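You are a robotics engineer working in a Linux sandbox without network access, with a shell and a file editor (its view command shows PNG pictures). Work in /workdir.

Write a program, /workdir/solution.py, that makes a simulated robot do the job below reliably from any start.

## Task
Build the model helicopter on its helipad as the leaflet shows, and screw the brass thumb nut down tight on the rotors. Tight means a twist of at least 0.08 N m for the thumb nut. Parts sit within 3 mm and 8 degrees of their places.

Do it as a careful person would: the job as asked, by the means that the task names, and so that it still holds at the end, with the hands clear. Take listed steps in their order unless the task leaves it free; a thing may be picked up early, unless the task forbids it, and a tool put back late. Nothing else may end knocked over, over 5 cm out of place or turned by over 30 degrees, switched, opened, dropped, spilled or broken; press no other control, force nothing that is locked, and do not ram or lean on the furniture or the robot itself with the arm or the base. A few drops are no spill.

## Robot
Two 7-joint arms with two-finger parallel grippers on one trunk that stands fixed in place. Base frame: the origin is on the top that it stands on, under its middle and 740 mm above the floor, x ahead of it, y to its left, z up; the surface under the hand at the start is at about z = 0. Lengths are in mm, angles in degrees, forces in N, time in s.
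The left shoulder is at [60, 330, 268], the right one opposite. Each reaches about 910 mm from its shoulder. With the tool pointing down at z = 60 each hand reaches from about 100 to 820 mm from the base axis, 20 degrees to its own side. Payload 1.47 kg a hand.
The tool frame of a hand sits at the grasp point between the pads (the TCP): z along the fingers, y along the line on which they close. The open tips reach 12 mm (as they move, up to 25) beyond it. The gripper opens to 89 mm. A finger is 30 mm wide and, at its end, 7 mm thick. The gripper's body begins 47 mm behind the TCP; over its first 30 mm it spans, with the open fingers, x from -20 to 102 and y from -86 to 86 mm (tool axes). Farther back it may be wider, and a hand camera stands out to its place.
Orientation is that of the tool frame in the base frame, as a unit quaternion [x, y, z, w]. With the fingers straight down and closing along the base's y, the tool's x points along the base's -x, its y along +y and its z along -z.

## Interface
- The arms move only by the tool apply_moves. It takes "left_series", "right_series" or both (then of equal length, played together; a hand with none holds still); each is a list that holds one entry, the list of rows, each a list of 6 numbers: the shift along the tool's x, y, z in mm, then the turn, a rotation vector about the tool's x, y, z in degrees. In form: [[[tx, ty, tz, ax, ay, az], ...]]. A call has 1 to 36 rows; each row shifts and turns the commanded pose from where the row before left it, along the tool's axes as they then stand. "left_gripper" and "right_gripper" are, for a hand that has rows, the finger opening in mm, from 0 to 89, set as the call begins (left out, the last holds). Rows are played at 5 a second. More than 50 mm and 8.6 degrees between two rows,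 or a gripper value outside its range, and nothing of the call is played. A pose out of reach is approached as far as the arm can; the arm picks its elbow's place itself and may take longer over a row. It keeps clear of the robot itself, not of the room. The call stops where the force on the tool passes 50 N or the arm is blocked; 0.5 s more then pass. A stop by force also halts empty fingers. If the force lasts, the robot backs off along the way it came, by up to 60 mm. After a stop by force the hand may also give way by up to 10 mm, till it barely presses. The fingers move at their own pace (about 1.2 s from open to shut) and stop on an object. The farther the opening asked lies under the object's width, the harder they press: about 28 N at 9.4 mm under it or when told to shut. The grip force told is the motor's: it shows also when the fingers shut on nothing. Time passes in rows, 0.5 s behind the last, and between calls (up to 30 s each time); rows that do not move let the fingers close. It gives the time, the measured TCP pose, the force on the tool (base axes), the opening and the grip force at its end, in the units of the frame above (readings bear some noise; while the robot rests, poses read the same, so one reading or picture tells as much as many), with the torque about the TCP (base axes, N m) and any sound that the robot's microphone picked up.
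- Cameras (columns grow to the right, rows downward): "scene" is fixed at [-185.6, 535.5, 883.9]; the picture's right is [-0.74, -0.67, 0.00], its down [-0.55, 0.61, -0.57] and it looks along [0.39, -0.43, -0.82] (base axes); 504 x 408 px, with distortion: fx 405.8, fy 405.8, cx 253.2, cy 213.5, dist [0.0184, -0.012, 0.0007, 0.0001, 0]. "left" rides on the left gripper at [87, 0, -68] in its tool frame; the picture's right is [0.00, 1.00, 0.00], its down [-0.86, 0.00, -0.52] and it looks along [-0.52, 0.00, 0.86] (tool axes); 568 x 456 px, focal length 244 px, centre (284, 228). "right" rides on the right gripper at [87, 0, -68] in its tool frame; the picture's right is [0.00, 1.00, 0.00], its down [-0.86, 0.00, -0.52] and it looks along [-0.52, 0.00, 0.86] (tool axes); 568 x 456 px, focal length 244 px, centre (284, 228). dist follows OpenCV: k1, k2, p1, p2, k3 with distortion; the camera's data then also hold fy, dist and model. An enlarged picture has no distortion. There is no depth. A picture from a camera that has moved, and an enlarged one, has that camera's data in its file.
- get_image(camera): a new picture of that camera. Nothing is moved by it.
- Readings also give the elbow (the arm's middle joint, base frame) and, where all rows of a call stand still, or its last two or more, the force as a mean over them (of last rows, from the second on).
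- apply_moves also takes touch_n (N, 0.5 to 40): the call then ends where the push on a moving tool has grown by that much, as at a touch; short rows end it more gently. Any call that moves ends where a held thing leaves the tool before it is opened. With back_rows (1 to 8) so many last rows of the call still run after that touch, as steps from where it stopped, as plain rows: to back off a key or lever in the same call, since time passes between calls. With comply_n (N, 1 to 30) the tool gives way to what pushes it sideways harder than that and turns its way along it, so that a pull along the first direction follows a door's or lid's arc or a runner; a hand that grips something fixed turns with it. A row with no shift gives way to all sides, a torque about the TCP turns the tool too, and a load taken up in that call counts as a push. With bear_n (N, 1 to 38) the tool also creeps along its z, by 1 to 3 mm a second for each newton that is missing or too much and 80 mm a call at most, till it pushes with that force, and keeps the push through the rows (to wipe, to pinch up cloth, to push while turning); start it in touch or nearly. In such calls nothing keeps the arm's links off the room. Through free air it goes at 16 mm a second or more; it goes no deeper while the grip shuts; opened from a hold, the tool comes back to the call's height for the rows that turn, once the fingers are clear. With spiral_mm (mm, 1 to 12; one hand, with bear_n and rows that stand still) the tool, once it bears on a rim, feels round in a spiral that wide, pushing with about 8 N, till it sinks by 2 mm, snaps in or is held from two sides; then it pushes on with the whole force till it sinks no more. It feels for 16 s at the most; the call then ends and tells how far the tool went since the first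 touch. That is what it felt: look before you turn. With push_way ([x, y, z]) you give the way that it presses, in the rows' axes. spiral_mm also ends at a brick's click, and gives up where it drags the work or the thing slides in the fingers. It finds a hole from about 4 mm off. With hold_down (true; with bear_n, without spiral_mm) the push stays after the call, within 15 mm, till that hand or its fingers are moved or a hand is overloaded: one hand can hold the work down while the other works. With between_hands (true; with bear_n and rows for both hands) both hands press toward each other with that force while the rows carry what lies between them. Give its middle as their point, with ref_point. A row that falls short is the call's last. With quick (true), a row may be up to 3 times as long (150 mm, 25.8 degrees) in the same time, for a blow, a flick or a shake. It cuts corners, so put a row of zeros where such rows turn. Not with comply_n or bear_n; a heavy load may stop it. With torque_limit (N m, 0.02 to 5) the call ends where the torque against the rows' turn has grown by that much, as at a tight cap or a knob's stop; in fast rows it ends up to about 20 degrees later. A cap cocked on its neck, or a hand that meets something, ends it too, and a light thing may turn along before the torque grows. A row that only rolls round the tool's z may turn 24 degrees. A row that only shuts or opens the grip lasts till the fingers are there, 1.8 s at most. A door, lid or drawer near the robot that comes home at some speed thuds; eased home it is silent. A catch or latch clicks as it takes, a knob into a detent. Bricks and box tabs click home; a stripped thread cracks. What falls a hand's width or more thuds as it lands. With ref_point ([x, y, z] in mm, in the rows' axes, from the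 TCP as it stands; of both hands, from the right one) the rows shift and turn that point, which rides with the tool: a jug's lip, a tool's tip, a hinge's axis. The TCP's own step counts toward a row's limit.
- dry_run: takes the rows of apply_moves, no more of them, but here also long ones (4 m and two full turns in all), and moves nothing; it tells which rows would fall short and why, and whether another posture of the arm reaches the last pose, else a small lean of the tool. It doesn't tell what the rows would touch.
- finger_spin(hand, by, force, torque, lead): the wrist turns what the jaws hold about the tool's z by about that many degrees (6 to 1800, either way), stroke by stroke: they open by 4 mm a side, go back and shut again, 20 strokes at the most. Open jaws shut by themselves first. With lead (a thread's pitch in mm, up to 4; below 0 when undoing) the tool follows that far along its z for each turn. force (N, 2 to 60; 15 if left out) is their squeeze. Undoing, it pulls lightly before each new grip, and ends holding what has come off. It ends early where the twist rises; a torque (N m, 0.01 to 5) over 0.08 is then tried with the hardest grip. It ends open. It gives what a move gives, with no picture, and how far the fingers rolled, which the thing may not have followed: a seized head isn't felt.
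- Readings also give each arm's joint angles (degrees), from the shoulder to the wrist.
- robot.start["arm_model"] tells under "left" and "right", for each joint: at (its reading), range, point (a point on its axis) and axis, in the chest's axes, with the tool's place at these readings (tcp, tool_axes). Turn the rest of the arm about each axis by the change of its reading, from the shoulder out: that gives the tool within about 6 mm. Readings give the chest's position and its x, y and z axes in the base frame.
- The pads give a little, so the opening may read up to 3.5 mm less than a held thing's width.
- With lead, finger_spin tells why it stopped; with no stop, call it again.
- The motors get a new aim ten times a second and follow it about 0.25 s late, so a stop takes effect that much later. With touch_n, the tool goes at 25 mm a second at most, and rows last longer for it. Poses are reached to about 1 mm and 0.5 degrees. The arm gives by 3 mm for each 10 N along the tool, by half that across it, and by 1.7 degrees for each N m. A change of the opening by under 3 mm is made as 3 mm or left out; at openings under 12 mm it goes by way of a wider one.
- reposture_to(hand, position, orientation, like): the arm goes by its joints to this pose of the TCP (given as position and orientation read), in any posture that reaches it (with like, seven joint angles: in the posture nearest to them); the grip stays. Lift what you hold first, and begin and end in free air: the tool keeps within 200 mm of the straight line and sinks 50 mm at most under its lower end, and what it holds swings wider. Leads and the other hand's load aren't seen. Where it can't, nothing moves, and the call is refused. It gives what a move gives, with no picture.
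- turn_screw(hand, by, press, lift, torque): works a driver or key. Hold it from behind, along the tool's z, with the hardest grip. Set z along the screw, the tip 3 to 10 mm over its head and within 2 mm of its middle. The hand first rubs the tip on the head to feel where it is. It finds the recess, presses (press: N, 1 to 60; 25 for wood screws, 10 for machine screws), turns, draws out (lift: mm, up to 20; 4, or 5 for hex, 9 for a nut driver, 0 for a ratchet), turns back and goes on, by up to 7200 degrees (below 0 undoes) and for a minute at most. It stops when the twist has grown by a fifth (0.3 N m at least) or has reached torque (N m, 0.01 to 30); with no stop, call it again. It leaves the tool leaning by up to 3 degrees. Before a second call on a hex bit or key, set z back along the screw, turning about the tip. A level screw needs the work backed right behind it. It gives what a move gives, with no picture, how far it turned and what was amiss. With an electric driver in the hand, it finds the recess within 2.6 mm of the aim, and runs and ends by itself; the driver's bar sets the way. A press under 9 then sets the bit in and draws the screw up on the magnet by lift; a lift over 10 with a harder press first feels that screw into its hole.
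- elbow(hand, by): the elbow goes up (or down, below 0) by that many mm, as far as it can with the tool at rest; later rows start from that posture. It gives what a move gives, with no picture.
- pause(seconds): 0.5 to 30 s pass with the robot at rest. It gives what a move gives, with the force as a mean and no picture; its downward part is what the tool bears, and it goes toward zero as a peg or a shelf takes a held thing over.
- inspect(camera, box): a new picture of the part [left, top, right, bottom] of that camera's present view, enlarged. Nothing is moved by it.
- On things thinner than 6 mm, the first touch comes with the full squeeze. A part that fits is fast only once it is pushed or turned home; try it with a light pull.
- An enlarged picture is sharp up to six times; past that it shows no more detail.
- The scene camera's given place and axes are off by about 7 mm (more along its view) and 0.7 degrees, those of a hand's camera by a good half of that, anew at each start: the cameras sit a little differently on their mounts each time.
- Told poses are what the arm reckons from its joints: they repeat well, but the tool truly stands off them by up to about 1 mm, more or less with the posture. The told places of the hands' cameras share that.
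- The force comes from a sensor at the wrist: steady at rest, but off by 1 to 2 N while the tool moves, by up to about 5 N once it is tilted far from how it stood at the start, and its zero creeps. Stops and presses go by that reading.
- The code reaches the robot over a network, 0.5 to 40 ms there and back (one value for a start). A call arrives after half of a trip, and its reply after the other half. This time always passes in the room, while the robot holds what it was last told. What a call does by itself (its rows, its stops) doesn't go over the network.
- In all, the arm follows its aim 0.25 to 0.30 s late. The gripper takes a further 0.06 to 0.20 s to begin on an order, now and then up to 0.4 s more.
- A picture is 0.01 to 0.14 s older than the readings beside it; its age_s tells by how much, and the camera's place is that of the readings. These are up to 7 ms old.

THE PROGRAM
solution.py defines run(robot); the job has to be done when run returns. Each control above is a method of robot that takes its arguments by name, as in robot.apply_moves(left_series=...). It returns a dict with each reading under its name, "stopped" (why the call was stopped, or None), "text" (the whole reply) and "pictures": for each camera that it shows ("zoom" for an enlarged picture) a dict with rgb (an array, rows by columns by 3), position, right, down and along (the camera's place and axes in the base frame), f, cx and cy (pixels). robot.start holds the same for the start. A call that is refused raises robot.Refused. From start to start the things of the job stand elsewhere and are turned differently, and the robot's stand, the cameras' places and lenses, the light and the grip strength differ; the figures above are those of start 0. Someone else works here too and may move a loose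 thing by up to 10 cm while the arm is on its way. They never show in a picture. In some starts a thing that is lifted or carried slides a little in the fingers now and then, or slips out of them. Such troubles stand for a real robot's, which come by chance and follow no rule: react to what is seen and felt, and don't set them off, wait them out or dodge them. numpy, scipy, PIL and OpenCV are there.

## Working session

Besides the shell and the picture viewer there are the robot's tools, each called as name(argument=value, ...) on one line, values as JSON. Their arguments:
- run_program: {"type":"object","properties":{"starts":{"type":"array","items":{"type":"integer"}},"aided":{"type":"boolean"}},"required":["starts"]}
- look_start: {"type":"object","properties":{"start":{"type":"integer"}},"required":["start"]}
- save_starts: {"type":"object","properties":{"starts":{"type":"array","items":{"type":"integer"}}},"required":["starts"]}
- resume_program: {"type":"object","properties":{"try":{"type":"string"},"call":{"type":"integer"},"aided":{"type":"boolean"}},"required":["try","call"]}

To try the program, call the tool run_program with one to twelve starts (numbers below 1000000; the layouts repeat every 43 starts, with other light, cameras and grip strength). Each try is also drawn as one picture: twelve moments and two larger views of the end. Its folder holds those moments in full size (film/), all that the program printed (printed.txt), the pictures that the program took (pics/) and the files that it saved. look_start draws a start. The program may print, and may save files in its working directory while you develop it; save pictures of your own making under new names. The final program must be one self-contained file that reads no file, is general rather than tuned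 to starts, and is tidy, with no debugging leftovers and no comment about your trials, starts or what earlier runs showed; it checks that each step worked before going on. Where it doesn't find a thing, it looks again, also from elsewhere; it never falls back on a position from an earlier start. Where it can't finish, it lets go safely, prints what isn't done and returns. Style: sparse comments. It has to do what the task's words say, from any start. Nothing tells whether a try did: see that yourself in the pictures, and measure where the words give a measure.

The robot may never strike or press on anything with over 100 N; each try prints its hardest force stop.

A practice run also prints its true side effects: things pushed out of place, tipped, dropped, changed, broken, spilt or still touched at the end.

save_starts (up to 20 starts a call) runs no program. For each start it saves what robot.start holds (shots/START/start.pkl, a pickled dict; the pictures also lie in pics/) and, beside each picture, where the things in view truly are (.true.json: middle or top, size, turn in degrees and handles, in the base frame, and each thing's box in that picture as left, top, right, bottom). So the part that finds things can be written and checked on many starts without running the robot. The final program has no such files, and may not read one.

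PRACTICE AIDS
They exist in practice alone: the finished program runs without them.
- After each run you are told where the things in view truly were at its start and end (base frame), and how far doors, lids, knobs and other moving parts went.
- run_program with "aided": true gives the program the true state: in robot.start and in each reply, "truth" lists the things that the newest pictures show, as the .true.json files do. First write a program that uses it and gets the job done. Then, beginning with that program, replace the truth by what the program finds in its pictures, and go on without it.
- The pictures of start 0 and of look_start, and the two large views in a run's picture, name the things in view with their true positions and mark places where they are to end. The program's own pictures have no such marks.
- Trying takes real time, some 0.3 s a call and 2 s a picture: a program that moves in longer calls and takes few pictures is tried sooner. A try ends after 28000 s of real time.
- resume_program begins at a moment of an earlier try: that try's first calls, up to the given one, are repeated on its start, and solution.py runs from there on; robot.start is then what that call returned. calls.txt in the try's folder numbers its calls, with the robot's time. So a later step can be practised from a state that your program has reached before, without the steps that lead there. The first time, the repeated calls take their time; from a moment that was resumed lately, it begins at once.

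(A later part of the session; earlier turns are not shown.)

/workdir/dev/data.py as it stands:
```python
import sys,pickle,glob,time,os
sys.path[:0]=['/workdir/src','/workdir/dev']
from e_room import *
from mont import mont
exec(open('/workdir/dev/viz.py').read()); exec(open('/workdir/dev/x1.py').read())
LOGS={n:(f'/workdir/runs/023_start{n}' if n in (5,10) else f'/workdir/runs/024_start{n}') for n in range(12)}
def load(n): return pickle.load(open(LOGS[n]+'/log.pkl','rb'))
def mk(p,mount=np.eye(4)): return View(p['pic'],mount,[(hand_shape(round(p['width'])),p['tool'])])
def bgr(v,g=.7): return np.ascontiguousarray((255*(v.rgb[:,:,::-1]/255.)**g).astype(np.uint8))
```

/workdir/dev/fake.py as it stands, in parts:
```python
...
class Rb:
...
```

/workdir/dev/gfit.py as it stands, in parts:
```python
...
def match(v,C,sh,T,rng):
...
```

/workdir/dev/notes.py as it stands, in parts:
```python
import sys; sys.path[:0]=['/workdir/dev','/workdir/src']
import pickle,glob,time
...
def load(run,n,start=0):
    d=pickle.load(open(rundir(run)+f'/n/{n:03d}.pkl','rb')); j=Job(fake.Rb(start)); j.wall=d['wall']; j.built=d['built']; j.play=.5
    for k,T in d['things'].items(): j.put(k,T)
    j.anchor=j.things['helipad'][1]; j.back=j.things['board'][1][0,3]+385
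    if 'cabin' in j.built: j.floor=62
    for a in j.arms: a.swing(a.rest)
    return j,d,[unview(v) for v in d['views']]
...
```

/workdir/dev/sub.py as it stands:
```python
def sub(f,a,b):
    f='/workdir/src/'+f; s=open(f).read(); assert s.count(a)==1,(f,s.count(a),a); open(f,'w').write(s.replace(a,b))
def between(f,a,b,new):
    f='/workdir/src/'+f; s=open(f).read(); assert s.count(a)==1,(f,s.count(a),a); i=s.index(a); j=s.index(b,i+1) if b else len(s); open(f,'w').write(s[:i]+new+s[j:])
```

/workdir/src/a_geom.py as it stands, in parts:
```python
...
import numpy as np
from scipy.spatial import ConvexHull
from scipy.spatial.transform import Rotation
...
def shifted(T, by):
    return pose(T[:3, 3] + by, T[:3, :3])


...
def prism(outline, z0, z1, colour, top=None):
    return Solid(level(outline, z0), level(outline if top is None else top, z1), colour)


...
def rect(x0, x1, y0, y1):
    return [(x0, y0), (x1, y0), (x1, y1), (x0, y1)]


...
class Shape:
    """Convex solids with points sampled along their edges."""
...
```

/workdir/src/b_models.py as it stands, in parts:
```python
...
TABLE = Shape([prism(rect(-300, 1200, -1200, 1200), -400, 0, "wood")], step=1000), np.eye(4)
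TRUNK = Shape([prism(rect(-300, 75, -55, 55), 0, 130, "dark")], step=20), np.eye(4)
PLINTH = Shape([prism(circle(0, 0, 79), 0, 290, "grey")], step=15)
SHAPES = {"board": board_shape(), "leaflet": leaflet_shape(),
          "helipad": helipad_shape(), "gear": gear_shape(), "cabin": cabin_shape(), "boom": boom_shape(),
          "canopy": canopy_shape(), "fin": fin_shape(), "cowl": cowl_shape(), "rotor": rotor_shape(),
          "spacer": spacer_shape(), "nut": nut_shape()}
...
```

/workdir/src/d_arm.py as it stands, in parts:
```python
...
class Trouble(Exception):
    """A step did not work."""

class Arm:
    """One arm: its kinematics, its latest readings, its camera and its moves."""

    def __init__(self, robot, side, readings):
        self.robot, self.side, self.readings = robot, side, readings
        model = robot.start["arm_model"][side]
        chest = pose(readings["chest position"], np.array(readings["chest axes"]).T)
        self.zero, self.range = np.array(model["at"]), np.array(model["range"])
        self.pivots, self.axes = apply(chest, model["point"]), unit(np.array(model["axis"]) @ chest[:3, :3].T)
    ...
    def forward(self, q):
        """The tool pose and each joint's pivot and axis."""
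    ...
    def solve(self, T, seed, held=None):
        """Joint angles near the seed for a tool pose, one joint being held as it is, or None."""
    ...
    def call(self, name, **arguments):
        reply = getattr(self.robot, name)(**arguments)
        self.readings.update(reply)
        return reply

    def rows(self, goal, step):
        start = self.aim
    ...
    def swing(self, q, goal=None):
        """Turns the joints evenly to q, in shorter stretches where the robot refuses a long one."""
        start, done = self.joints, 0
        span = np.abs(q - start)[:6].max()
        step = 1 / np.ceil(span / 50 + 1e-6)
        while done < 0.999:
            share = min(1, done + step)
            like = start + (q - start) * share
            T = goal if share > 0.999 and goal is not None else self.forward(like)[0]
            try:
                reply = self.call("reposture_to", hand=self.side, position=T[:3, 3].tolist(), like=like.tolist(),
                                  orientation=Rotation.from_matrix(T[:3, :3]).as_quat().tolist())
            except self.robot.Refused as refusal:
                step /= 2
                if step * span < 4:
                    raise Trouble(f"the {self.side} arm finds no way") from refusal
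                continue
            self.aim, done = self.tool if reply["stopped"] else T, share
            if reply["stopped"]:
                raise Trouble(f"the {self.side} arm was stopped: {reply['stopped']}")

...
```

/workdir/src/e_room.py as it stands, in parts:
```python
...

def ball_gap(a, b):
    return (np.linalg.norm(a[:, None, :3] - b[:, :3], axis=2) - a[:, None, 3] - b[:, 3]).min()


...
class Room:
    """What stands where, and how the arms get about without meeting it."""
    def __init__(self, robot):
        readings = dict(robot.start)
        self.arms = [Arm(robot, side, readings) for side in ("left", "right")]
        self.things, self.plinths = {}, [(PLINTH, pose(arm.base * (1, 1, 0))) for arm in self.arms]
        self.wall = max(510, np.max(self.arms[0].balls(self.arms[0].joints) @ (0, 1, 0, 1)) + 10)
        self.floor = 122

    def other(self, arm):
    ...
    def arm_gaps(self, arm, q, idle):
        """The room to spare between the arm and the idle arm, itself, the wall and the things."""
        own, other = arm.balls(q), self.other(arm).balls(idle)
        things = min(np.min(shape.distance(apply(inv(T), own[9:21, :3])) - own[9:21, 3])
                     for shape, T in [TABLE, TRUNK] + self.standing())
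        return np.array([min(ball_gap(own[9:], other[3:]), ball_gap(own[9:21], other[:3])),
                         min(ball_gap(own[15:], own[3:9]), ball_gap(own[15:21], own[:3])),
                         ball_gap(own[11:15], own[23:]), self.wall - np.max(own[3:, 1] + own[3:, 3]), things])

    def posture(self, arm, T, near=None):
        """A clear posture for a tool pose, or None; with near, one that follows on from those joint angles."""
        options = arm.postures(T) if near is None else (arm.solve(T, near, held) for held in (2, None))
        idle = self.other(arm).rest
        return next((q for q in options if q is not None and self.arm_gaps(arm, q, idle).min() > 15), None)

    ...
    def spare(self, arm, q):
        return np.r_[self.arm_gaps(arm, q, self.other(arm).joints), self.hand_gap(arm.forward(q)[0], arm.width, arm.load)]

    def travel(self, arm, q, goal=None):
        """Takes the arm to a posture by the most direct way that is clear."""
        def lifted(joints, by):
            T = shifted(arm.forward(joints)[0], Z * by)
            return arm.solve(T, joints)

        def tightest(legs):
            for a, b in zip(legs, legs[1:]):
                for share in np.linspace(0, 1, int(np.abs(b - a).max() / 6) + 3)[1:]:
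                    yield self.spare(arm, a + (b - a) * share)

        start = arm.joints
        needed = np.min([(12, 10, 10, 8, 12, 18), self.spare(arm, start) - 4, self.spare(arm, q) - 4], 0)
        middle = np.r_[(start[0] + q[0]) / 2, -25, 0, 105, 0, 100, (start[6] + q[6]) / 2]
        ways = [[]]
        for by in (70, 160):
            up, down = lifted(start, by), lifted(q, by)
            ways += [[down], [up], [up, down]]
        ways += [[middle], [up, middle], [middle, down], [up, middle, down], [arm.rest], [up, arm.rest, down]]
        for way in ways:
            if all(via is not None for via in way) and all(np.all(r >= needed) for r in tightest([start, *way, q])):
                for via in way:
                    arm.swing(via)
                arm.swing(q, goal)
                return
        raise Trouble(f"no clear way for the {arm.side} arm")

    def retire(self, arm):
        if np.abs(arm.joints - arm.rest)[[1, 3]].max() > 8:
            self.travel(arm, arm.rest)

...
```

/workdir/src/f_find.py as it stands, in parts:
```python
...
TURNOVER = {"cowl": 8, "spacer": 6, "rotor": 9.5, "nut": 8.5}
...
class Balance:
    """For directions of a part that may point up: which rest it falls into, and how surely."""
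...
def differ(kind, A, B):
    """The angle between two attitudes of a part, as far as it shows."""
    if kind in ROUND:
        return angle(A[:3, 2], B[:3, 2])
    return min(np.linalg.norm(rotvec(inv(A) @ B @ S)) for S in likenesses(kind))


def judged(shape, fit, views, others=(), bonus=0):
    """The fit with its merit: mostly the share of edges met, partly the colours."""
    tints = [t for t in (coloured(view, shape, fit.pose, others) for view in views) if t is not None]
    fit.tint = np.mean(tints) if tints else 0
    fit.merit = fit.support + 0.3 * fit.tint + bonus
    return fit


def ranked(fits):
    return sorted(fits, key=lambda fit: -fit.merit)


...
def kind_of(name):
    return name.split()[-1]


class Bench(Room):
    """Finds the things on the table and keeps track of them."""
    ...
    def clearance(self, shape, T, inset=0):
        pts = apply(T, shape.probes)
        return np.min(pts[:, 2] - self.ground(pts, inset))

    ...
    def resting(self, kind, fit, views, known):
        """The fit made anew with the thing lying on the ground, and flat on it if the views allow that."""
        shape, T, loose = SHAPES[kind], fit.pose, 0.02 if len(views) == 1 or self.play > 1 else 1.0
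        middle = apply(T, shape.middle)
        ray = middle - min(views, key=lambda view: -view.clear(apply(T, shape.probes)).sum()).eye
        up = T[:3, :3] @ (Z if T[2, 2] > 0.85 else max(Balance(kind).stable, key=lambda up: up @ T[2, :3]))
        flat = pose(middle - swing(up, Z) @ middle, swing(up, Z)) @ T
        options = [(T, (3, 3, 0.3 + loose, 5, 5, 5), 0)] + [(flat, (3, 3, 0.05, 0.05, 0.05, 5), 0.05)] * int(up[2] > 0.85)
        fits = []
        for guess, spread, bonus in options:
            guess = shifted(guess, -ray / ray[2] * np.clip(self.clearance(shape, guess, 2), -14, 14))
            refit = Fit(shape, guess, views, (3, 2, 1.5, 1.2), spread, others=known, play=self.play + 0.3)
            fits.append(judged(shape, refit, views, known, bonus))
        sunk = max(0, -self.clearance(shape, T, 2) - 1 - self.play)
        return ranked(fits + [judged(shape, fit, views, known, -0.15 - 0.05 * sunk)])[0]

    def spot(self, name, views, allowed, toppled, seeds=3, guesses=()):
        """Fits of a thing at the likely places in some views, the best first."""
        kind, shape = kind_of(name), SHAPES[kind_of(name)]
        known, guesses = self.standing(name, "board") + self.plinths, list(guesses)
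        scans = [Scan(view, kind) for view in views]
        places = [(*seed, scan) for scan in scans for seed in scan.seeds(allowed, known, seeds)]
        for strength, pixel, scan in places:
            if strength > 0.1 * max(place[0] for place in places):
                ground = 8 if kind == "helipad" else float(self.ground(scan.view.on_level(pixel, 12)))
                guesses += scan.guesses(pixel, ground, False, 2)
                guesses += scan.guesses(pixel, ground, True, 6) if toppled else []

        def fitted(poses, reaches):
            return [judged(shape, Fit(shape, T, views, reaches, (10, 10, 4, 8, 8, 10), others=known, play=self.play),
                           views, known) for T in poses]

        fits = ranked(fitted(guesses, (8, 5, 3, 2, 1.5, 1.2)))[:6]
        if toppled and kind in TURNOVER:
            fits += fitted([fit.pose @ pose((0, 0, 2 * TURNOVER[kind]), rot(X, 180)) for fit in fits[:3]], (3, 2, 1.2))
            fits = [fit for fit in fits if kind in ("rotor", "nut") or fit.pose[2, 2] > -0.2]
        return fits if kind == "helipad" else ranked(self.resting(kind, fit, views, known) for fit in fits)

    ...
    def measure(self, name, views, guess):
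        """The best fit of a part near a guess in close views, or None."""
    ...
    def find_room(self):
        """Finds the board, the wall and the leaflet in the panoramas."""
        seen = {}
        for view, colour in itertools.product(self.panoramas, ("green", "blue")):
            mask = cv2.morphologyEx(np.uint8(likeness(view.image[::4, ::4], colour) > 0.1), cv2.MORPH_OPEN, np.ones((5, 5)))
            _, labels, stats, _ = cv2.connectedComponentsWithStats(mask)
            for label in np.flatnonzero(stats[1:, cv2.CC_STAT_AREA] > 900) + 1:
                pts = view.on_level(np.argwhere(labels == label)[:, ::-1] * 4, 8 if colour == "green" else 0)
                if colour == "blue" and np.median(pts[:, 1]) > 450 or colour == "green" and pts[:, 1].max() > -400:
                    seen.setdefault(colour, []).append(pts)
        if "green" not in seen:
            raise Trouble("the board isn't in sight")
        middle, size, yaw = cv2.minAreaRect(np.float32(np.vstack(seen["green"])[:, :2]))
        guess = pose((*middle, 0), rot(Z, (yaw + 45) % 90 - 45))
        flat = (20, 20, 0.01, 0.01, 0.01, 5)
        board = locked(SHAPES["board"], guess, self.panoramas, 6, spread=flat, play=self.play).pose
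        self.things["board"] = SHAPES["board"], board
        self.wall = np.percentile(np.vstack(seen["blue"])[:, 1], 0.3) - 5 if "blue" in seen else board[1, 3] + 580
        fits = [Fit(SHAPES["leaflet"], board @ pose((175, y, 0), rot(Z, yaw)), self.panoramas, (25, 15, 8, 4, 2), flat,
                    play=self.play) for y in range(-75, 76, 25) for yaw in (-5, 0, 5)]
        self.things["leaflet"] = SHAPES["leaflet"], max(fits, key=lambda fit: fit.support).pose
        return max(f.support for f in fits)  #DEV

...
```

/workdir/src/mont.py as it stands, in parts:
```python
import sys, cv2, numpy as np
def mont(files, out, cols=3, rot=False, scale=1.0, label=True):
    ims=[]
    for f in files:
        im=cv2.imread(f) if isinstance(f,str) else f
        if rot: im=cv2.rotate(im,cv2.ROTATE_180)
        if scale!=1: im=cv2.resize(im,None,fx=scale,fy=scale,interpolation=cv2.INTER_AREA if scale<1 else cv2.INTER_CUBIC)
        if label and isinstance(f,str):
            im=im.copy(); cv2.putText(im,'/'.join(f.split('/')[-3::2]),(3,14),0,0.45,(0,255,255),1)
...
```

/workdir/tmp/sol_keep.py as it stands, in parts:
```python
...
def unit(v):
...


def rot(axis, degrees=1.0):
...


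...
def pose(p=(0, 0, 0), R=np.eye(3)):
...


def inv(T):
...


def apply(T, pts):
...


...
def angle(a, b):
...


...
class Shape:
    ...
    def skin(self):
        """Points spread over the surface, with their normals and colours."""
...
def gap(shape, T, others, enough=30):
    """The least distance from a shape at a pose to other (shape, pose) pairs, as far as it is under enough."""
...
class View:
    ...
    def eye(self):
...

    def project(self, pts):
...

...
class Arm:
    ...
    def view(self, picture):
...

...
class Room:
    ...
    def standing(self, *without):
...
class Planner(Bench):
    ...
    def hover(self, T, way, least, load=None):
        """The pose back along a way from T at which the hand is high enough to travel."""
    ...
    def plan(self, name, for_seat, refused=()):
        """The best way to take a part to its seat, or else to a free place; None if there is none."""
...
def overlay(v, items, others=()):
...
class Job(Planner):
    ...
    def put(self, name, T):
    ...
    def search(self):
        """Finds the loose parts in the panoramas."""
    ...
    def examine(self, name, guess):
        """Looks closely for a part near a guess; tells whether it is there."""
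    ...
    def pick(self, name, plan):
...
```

```bash
cd /workdir; cat dev/sub.py; sed -n 1,20p src/a_geom.py; cat > tmp/ed1.py <<'E'
import sys; sys.path.insert(0,'/workdir/dev')
from sub import *
sub('b_models.py','''TRUNK = Shape([prism(rect(-300, 75, -55, 55), 0, 130, "dark")], step=20), np.eye(4)''',
'''TRUNK = Shape([prism(rect(-300, 75, -55, 55), 0, 130, "dark"), prism(rect(-200, -50, -60, 60), 700, 950, "dark"),
               prism(rect(-45, 15, -25, 25), 130, 700, "dark", rect(-190, -130, -25, 25))], step=20), np.eye(4)''')
sub('d_arm.py','''        reply = getattr(self.robot, name)(**arguments)
''','''        try:
            reply = getattr(self.robot, name)(**arguments)
        except self.robot.Refused as refusal:
            raise NoWay(f"the {self.side} arm refuses: {refusal}") from refusal
''')
sub('d_arm.py','''class Arm:''','''class NoWay(Trouble):
    """An arm cannot get to where it should."""


class Arm:''')
sub('d_arm.py','''            except self.robot.Refused as refusal:
                step /= 2
                if step * span < 4:
                    raise Trouble(f"the {self.side} arm finds no way") from refusal
''','''            except NoWay:
                step /= 2
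                if step * span < 4:
                    raise
''')
sub('e_room.py','''        self.floor = 122
''','''        self.back, self.floor = 640, 122
        self.chance = np.random.default_rng(0)
''')
sub('e_room.py','''itself, the wall and the things''','''itself, the walls and the things''')
sub('e_room.py','''self.wall - np.max(own[3:, 1] + own[3:, 3]), things])''','''np.min((self.back, self.wall) - own[3:, :2] - own[3:, 3:]),
                         things])''')
between('e_room.py','    def travel(','    def retire(','''    def stops(self, arm, start, q):
        """Postures that a way might lead through: the two ends, these raised, and others round its middle."""
        middle = np.r_[(start[0] + q[0]) / 2, -25, 0, 105, (start[4] + q[4]) / 2, 100, (start[6] + q[6]) / 2]
        raised = [arm.solve(shifted(arm.forward(end)[0], Z * by), end) for end in (start, q) for by in (70, 160)]
        yield [start, q, arm.rest, middle] + [stop for stop in raised if stop is not None]
        for wider in (0.5, 1, 1.5):
            stops = start + self.chance.uniform(0, 1, (60, 1)) * (q - start)
            stops += wider * self.chance.normal(0, (30, 20, 30, 20, 30, 25, 0), stops.shape)
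            stops = np.clip(stops, arm.range[:, 0] + 12, arm.range[:, 1] - 12)
            yield [stop for stop in stops if 30 < stop[3] < 165 and np.all(arm.forward(stop)[1][3:, ::2] > (0, 250))]

    def route(self, arm, q):
        """The stops on the shortest clear way to a posture."""
        def clear(joints):
            needed = [spare + 0.2 * np.abs(joints - end).max() for end, spare in ends]
            return np.all(self.spare(arm, joints) >= np.min([MARGINS, *needed], 0))

        @functools.lru_cache(maxsize=None)
        def passable(i, j):
            shares = np.linspace(0, 1, int(np.abs(stops[j] - stops[i]).max() / 6) + 3)[1:-1]
            return all(clear(stops[i] + (stops[j] - stops[i]) * share) for share in self.chance.permutation(shares))

        ends, stops = [(end, self.spare(arm, end) - 4) for end in (arm.joints, q)], []
        for more in self.stops(arm, arm.joints, q):
            stops += filter(clear, more)
            lengths = np.abs(np.array(stops)[:, None] - stops).max(2) + 50
            for _ in range(400):
                after, way = dijkstra(lengths, indices=1, return_predecessors=True)[1], [0]
                while after[way[-1]] >= 0:
                    way.append(after[way[-1]])
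                if way[-1] != 1:
                    break
                blocked = next((leg for leg in zip(way, way[1:]) if not passable(*sorted(leg))), None)
                if blocked is None:
                    return [stops[i] for i in way[1:-1]]
                lengths[blocked] = lengths[blocked[::-1]] = 0
        raise NoWay(f"no clear way for the {arm.side} arm")

    def travel(self, arm, q, goal=None):
        for stop in self.route(arm, q):
            arm.swing(stop)
        arm.swing(q, goal)

''')
sub('e_room.py','''def ball_gap''','''# The room kept, on the way through the air, in the order of Room.spare.
MARGINS = (12, 10, 10, 8, 12, 18)


def ball_gap''')
sub('f_find.py','''        self.things["board"] = SHAPES["board"], board
''','''        self.things["board"], self.back = (SHAPES["board"], board), board[0, 3] + 380
''')
sub('f_find.py','''Finds the board, the wall and''','''Finds the board, the walls and''')
sub('a_geom.py','from scipy.spatial import','from scipy.sparse.csgraph import dijkstra\nfrom scipy.spatial import')
E
python tmp/ed1.py; cat > tmp/tr2.py <<'E'
import sys; sys.path.insert(0,'/workdir/dev')
from notes import *
np.set_printoptions(precision=0)
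for run,n,s,name in (('027_start8',41,8,'canopy'),('027_start0',24,0,'cabin')):
    j,d,_=load(run,n,s); j.put(name,d['pose'])
    p=j.plan(name,True); arm=p.arm; top=j.hover(p.hold.pick,-p.hold.pick[:3,2],50); low=j.posture(arm,p.hold.pick); q=j.posture(arm,top,low); print(p.cost,arm.side,low,q,j.spare(arm,q),j.wall)
    t=time.time(); [j.spare(arm,q) for _ in range(50)]; print('spare ms',(time.time()-t)*20)
    for rep in range(3):
        t=time.time()
        try: way=j.route(arm,q)
        except Trouble as e: print(e,time.time()-t); continue
        print('t %.1f'%(time.time()-t))
        for x in way: print('  ',x,arm.forward(x)[0][:3,3],j.spare(arm,x))
E
python tmp/tr2.py
```

```text
def sub(f,a,b):
    f='/workdir/src/'+f; s=open(f).read(); assert s.count(a)==1,(f,s.count(a),a); open(f,'w').write(s.replace(a,b))
def between(f,a,b,new):
    f='/workdir/src/'+f; s=open(f).read(); assert s.count(a)==1,(f,s.count(a),a); i=s.index(a); j=s.index(b,i+1) if b else len(s); open(f,'w').write(s[:i]+new+s[j:])
import collections
import contextlib
import functools
import itertools

import cv2
import numpy as np
from scipy.spatial import ConvexHull
from scipy.spatial.transform import Rotation

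X, Y, Z = np.eye(3)


def unit(v):
    return v / np.maximum(np.linalg.norm(v, axis=-1, keepdims=True), 1e-12)


def rot(axis, degrees=1.0):
    return Rotation.from_rotvec(np.radians(degrees) * np.asarray(axis, float)).as_matrix()

50.08207014254594 left [  87.   10.  -78.  153. -158.  -27.   -7.] [ 124.   18. -119.  152. -155.  -40.  -12.] [458.  67. 154. 115. 140.  23.] 545.2085793460359
spare ms 1.372237205505371
t 0.1
   [ 75. -25.   0. 105. -77. 100.  -6.] [378. 118. 642.] [192. 297. 178.  74. 105.  30.]
   [ 132.   28. -133.  147. -155.  -56.  -14.] [260. 272. 161.] [427.  35. 128. 106. 116.  23.]
t 0.1
   [ 75. -25.   0. 105. -77. 100.  -6.] [378. 118. 642.] [192. 297. 178.  74. 105.  30.]
   [ 132.   28. -133.  147. -155.  -56.  -14.] [260. 272. 161.] [427.  35. 128. 106. 116.  23.]
t 0.1
   [ 75. -25.   0. 105. -77. 100.  -6.] [378. 118. 642.] [192. 297. 178.  74. 105.  30.]
   [ 132.   28. -133.  147. -155.  -56.  -14.] [260. 272. 161.] [427.  35. 128. 106. 116.  23.]
53.161551360139086 left [ 31. -21. -85. 154. 158. -33. -86.] [  1. -28. -52. 147. 165. -53. -91.] [570.  63. 140.  84. 146.  22.] 693.1810206935006
spare ms 1.4937496185302734
t 0.2
   [ 11. -22. -19. 130. 144. -42. -78.] [402. 503. 291.] [541. 206. 155. 115. 246.  30.]
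t 0.2
   [ 24. -18.   4. 119.  82.   1. -51.] [582. 129. 541.] [367. 222. 204.  44. 186.  30.]
t 0.2
   [ 23. -18. -39. 120. 133. -18. -63.] [516. 579. 367.] [583. 232. 184.  36. 203.  30.]
```

```bash
cd /workdir; cat > tmp/ed2.py <<'E'
import sys; sys.path.insert(0,'/workdir/dev')
from sub import *
between('f_find.py','        fits = ranked(fitted(guesses','    def find_parts','''        fits = ranked(fitted(guesses, (8, 5, 3, 2, 1.5, 1.2)))[:6]
        if kind == "helipad":
            return fits
        if kind in ("rotor", "boom"):
            fits = ranked(fits + fitted([fit.pose @ pose(X * by) for fit in fits[:2] for by in (-9, 9)], (5, 3, 2, 1.2)))[:6]
        if kind in TURNOVER:
            fits += fitted([fit.pose @ pose((0, 0, 2 * TURNOVER[kind]), rot(X, 180)) for fit in fits[:3]], (3, 2, 1.2))
            fits = [fit for fit in fits if kind in ("rotor", "nut") or fit.pose[2, 2] > -0.2]
        fits = [self.resting(kind, fit, views, known) for fit in fits]
        for fit in fits:
            shown = max(view.clear(apply(fit.pose, shape.skin[0]), known).mean() for view in views)
            fit.merit -= max(0, 0.5 - shown) + 0.3 * (gap(shape, fit.pose, known, 0) < -5 - self.play)
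        return ranked(fits)

''')
E
python tmp/ed2.py; export OMP_NUM_THREADS=1 OPENBLAS_NUM_THREADS=1; cat > tmp/ex1.py <<'E'
import sys; sys.path.insert(0,'/workdir/dev')
from notes import *
for run,n in [('027_start8',6),('027_start8',7),('027_start8',8),('027_start8',9),('027_start10',96),('027_start10',100),('027_start10',110),('027_start10',89),('027_start6',96),('027_start5',121)]:
    j,d,vs=load(run,n); name=d['name']; t=time.time(); f=j.measure(name,vs,d['pose']); sh=SHAPES[kind_of(name)]
    print(run,n,name,f is not None,[f'{f.merit:.2f} {apply(f.pose,sh.middle).round(0)} t{angle(f.pose[:3,2],Z):.0f}' for f in j.last[name][:3]],'%.1f'%(time.time()-t))
E
python tmp/ex1.py; (python tmp/find2.py 0 1 2 3 4 5 > tmp/o1.txt 2>&1 & python tmp/find2.py 6 7 8 9 10 11 > tmp/o2.txt 2>&1; wait); cat tmp/o1.txt tmp/o2.txt | grep -v close
```

```text
027_start8 6 gear False ['0.12 [482.   2.  30.] t69', '-0.01 [510. -36.  47.] t53', '-0.02 [499.  -2.  39.] t47'] 1.7
027_start8 7 gear False ['0.00 [506. -24.  43.] t52', '-0.02 [500.  -6.  16.] t16', '-0.03 [499.  -3.  17.] t19'] 1.6
027_start8 8 gear False ['0.22 [497.   8.  28.] t28', '0.13 [489. -16.  42.] t53', '-0.03 [511. -14.  36.] t39'] 1.9
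027_start8 9 gear True ['1.05 [419. -62.  13.] t9', '0.85 [419. -62.  14.] t3', '0.83 [420. -62.  15.] t0'] 4.2
027_start10 96 second rotor True ['1.01 [ 341. -167.   19.] t80', '1.01 [ 341. -167.   19.] t80', '0.92 [ 336. -162.   14.] t99'] 3.8
027_start10 100 second rotor True ['1.06 [349.  47.  15.] t180', '1.05 [349.  47.  15.] t180', '1.05 [349.  47.  15.] t180'] 4.0
027_start10 110 second rotor True ['1.10 [355.  20.  15.] t180', '1.10 [355.  20.  15.] t180', '1.09 [355.  20.  15.] t180'] 4.0
027_start10 89 second rotor True ['1.04 [450.  41.  11.] t90', '1.04 [450.  41.  11.] t90', '1.03 [450.  41.  11.] t90'] 3.5
027_start6 96 rotor False ['0.63 [ 185. -112.   37.] t90', '0.57 [ 178. -115.   37.] t90', '0.57 [ 181. -109.   37.] t90'] 3.2
027_start5 121 nut True ['1.18 [ 482. -259.   10.] t42', '1.17 [ 482. -259.   10.] t42', '1.17 [ 482. -259.   10.] t42'] 1.9
-- 0 t 14
rotor   m 1.00 s 0.73 c 0.74 d [ 0.4 -1.7  0. ] tilt 0/0 yaw -0  rival 0.98 t 0.0
canopy  m 1.08 s 0.81 c 0.75 d [-2.  -1.4 -0.5] tilt 0/0 yaw -0  rival 0.62 t 0.7
-- 1 t 12
-- 2 t 12
-- 3 t 11
rotor   m 1.11 s 0.85 c 0.69 d [-1.6  1.3  0. ] tilt 0/0 yaw 0  rival 1.01 t 1.1
d rotor m 1.10 s 0.85 c 0.68 d [-1.8  1.2  0. ] tilt 0/0 yaw 0  rival 1.03 t 1.2
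canopy  m 1.12 s 0.88 c 0.61 d [-2.1  1.9 -0.5] tilt 0/0 yaw 0  rival 0.56 t 0.6
spacer  m 1.03 s 0.89 c 0.45 d [-1.2  0.2  1.8] tilt 35/34 yaw 0   t 1.8
-- 4 t 11
rotor   m 1.13 s 0.83 c 0.84 d [-0.6 -1.2 -0. ] tilt 0/0 yaw -0  rival 1.08 t 0.0
cabin   m 1.15 s 0.87 c 0.76 d [-1.4  1.6 -0. ] tilt 0/0 yaw 0  rival 0.72 t 1.3
-- 5 t 18
rotor   m 1.13 s 0.83 c 0.83 d [ 1.5 -1.   0. ] tilt 0/0 yaw -0  rival 1.12 t 0.0
d rotor m 1.12 s 0.81 c 0.86 d [ 0.7 -1.   0. ] tilt 0/0 yaw 0  rival 1.04 t 0.0
spacer  m 0.77 s 0.57 c 0.49 d [1.5 0.2 0.9] tilt 90/90 yaw 0 wrong 0.69 rival 0.75 t 0.0
spacer  m 1.06 s 0.83 c 0.58 d [ 0.7 -0.8  0.9] tilt 90/90 yaw 0  rival 1.05 t 1.9
-- 6 t 18
gear    m 0.87 s 0.67 c 0.50 d [-0.3  0.6  0.8] tilt 0/0 yaw -1   t 0.0
d rotor m 1.07 s 0.78 c 0.83 d [-2.6 -0.5 -0. ] tilt 0/0 yaw -1  rival 1.04 t 0.0
-- 7 t 12
rotor   m 1.09 s 0.80 c 0.79 d [-4.3  0.3  0. ] tilt 0/0 yaw -1  rival 1.06 t 0.0
rotor   m 1.01 s 0.73 c 0.77 d [-2.3  0.6  0. ] tilt 0/0 yaw -1  rival 0.90 t 1.1
-- 8 t 20
gear    m 0.62 s 0.72 c 0.67 d [-3.1  0.9  0.4] tilt 9/9 yaw 0  rival 0.54 t 0.0
d rotor m 0.98 s 0.72 c 0.69 d [-2.8 -0.7  0. ] tilt 0/0 yaw 0  rival 0.92 t 0.0
-- 9 t 15
rotor   m 1.04 s 0.81 c 0.62 d [-1.1 -1.2  0. ] tilt 0/0 yaw 0  rival 0.96 t 0.0
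d rotor m 0.88 s 0.59 c 0.82 d [-0.  -0.7  0. ] tilt 0/0 yaw -0  rival 0.87 t 0.0
gear    m 0.95 s 0.79 c 0.39 d [-1.4 -1.6 -0.5] tilt 0/0 yaw 0  rival 0.36 t 0.9
-- 10 t 15
d rotor m 0.86 s 0.67 c 0.47 d [-0.8 -1.5 -0. ] tilt 90/90 yaw -0  rival 0.81 t 0.0
boom    m 1.15 s 0.88 c 0.72 d [-1.5 -1.4 -0. ] tilt 0/0 yaw -0   t 1.0
fin     m 1.16 s 0.85 c 0.86 d [-1.8 -1.1 -0.5] tilt 0/0 yaw -0  rival 0.89 t 0.6
-- 11 t 11
d rotor m 1.04 s 0.76 c 0.78 d [ 1.4 -0.5  0. ] tilt 0/0 yaw 0  rival 0.98 t 0.0
rotor   m 1.11 s 0.82 c 0.80 d [0.7 0.3 0. ] tilt 0/0 yaw 0  rival 1.09 t 1.1
```

```bash
cd /workdir; cat > tmp/ed3.py <<'E'
import sys; sys.path.insert(0,'/workdir/dev')
from sub import *
sub('f_find.py','0.3 * (gap(shape, fit.pose, known, 0) < -5 - self.play)','0.3 * (gap(shape, fit.pose, things, 0) < -5 - self.play)')
sub('f_find.py','''        kind, shape = kind_of(name), SHAPES[kind_of(name)]
        known, guesses = self.standing(name, "board") + self.plinths, list(guesses)
''','''        kind, shape, things = kind_of(name), SHAPES[kind_of(name)], self.standing(name, "board")
        known, guesses = things + self.plinths, list(guesses)
''')
sub('f_find.py','''            fits.append(judged(shape, refit, views, known, bonus))
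''','''            astray = np.clip(abs(self.clearance(shape, refit.pose, 2)) - 1 - self.play, 0, 3.5)
            fits.append(judged(shape, refit, views, known, bonus - 0.04 * astray))
''')
E
python tmp/ed3.py; export OMP_NUM_THREADS=1 OPENBLAS_NUM_THREADS=1; cat > tmp/rot1.py <<'E'
import sys; sys.path.insert(0,'/workdir/dev')
from data import *
from f_find import *
import fake
for n in map(int,sys.argv[1:]):
    L=load(n); M,th,w=pickle.load(open(f'tmp/st{n}.pkl','rb')); be=Bench(fake.Rb(n)); be.wall=w; be.play=.5
    be.things={k:(SHAPES[kind_of(k)],T) for k,T in th.items()}
    for name in ('rotor','second rotor'):
        T=be.things[name][1]; k=min(('rotor','rotor2'),key=lambda m:np.linalg.norm(L['truth'][m]['centre']-T[:3,3]))
        vs=[mk(p,M[p['side']=='right']) for p in L['close'][k]]; be.measure(name,vs,T); fits=be.last[name]; f=fits[0]
        r=next((g for g in fits if differ('rotor',g.pose,f.pose)>90),None); sh=SHAPES['rotor']
        eyes=[unit(apply(inv(f.pose),v.eye)) for v in vs]
        print(n,'%.2f t%.0f'%(f.merit,angle(f.pose[:3,2],Z)),r and '| %.2f t%.0f cl %.1f'%(r.merit,angle(r.pose[:3,2],Z),be.clearance(sh,r.pose,2)),np.round(eyes,1).tolist())
E
(python tmp/rot1.py 0 1 2 3 4 5 > tmp/o1.txt 2>&1 & python tmp/rot1.py 6 7 8 9 10 11 > tmp/o2.txt 2>&1; wait); cat tmp/o1.txt tmp/o2.txt; cat > tmp/ex2.py <<'E'
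import sys; sys.path.insert(0,'/workdir/dev')
from notes import *
j,d,vs=load('027_start10',96); name=d['name']; f=j.measure(name,vs,d['pose']); sh=SHAPES['rotor']; ims=[]
r=next(g for g in j.last[name] if differ('rotor',g.pose,f.pose)>90); print(f.merit,f.pose[2,:3],r.merit,r.pose[2,:3], Balance('rotor').stable)
for g in (f,r):
  for v in vs:
    c=v.project(apply(f.pose,sh.middle)).astype(int); im=overlay(v,[(sh,g.pose)] ); ims.append(cv2.resize(im[c[1]-60:c[1]+60,c[0]-60:c[0]+60],None,fx=3.5,fy=3.5))
for v in vs:
    c=v.project(apply(f.pose,sh.middle)).astype(int); im=overlay(v,[]); ims.append(cv2.resize(im[c[1]-60:c[1]+60,c[0]-60:c[0]+60],None,fx=3.5,fy=3.5))
mont(ims[0::2]+ims[1::2],'tmp/a.png',3)
E
python tmp/ex2.py
```

```text
0 1.05 t0 | 0.73 t180 cl 5.6 [[0.1, -0.2, 1.0], [0.2, 0.4, 0.9]]
0 1.01 t0 | 0.69 t180 cl 0.0 [[0.3, 0.3, 0.9], [0.3, -0.3, 0.9]]
1 1.15 t0 | 1.01 t180 cl 0.0 [[-0.3, 0.0, 1.0], [0.3, -0.3, 0.9]]
1 1.12 t0 | 0.87 t173 cl 2.2 [[0.2, 0.2, 1.0], [-0.0, -0.4, 0.9]]
2 1.13 t0 | 0.97 t170 cl 1.3 [[-0.0, 0.2, 1.0], [0.3, -0.3, 0.9]]
2 1.13 t0 | 0.85 t176 cl 4.8 [[-0.2, 0.1, 1.0], [0.1, -0.4, 0.9]]
3 1.11 t0 | 1.02 t180 cl 0.0 [[-0.4, -0.0, 0.9], [0.2, 0.2, 1.0]]
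3 1.10 t0 | 1.03 t172 cl -0.6 [[0.2, 0.2, 1.0], [-0.4, 0.0, 0.9]]
4 1.11 t0 | 0.90 t171 cl 1.4 [[0.0, 0.3, 1.0], [0.3, -0.3, 0.9]]
4 1.12 t0 | 0.83 t180 cl 0.0 [[-0.1, -0.2, 1.0], [-0.1, 0.4, 0.9]]
5 1.07 t0 | 0.75 t180 cl 5.8 [[-0.2, -0.2, 1.0], [-0.1, 0.4, 0.9]]
5 1.13 t0 | 0.98 t180 cl 0.0 [[-0.4, 0.1, 0.9], [0.1, 0.4, 0.9]]
6 0.94 t0 | 0.74 t180 cl 0.0 [[-0.2, 0.2, 1.0], [0.0, -0.4, 0.9]]
6 1.14 t0 | 1.02 t180 cl 0.0 [[0.4, 0.0, 0.9], [0.3, 0.3, 0.9]]
7 1.01 t0 | 0.92 t180 cl 0.0 [[0.3, -0.0, 1.0], [-0.3, 0.3, 0.9]]
7 1.05 t0 | 0.97 t175 cl 1.4 [[-0.2, -0.1, 1.0], [0.4, -0.1, 0.9]]
8 0.99 t0 | 0.80 t180 cl 0.0 [[-0.3, 0.3, 0.9], [0.3, 0.3, 0.9]]
8 1.04 t0 | 0.72 t180 cl 0.0 [[0.3, 0.3, 0.9], [0.3, -0.3, 0.9]]
9 1.01 t0 | 0.93 t175 cl 0.7 [[-0.2, 0.2, 1.0], [0.4, 0.0, 0.9]]
9 1.04 t0 | 0.95 t169 cl -0.0 [[0.3, -0.1, 1.0], [-0.4, -0.2, 0.9]]
10 1.02 t0 | 0.89 t173 cl 1.2 [[0.0, 0.2, 1.0], [0.3, -0.3, 0.9]]
10 1.20 t90 | 1.05 t90 cl -0.0 [[0.3, -1.0, 0.0], [-0.4, -0.9, 0.0]]
11 1.12 t0 | 1.09 t173 cl 0.1 [[0.2, -0.1, 1.0], [-0.4, -0.1, 0.9]]
11 1.13 t0 | 0.89 t180 cl -0.0 [[0.2, 0.2, 1.0], [-0.0, -0.4, 0.9]]
1.0069019762899167 [-0.01 -0.98  0.18] 0.8056553915505428 [ 0.06  0.99 -0.15] [[-1.   -0.   -0.  ]
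 [-0.04 -1.   -0.  ]
 [-0.04  1.    0.  ]
 [ 0.    0.   -1.  ]
 [-0.   -0.    1.  ]
 [ 0.04 -1.    0.  ]
 [ 0.04  1.    0.  ]]
```

View /workdir/tmp/a.png

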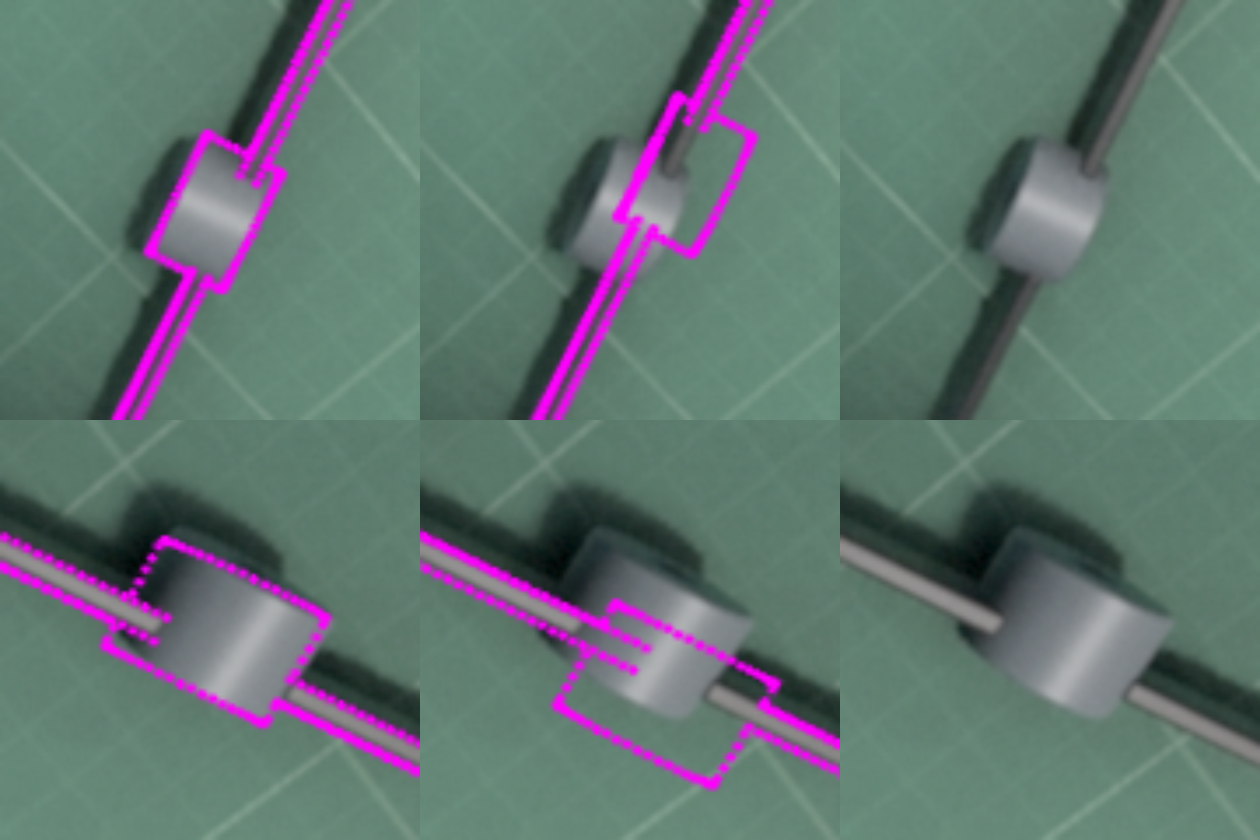

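```bash
cd /workdir; cat > dev/asides.py <<'E'
import sys,glob,re
for f in sorted(sum((glob.glob(f'/workdir/runs/{a}*/log.txt') for a in sys.argv[1:]),[])):
    s=re.search(r'start(\d+)',f)[1]; tilt=None; cur=None
    for l in open(f):
        m=re.match(r'#\d+ examine.*tilt (\d+)',l)
        if m:
            tilt=m[1]
            if cur: print(cur,'->',tilt); cur=None
        if l.startswith('== ') and 'ASIDE' in l: cur=f"{s} t{tilt} {l[3:].split(' at ')[0].replace('ASIDE ','')}"
        if l.startswith('!!') and cur: cur+=' !!'+l[3:40].strip()
E
python dev/asides.py 026 027
```

```text
1 t172 canopy l c150/5 w42+16 lean 12>55 s0 d9.0 -> 90
1 t90 canopy l c55/36 w42+16 lean 40>25 s-0 d6.7 -> 0
10 t0 fin l c89/57 w6+16 lean 20>20 s11 d7.5 -> 0
10 t90 second rotor r c159/62 w3+6 lean 7>58 s-0 d-0.0 !!the fingers don't get round the secon -> 90
10 t90 second rotor r c163/62 w3+6 lean 7>58 s-0 d-0.0 -> 80
10 t80 second rotor l c84/28 w14+16 lean 11>54 s0 d4.5 -> 0
10 t180 second rotor r c144/54 w22+16 lean 50>71 s11 d2.2 !!the right hand was held up: stopped i -> 0
2 tNone canopy l c28/16 w42+16 lean 10>10 s0 d3.0 -> 0
5 t101 fin r c139/79 w30+16 lean 31>51 s-4 d-0.8 -> 0
5 t101 fin r c188/49 w30+16 lean 2>73 s8 d4.5 -> 0
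5 t90 spacer r c90/9 w16+16 lean 12>64 s4 d1.5 !!the right hand was held up: stopped i -> 52
6 t0 canopy l c34/16 w34+16 lean 10>10 s-4 d3.7 -> 0
6 t101 fin r c125/69 w30+16 lean 21>59 s0 d-0.8 -> 0
8 t14 canopy r c53/26 w34+16 lean 33>15 s-4 d4.5 -> 0
```

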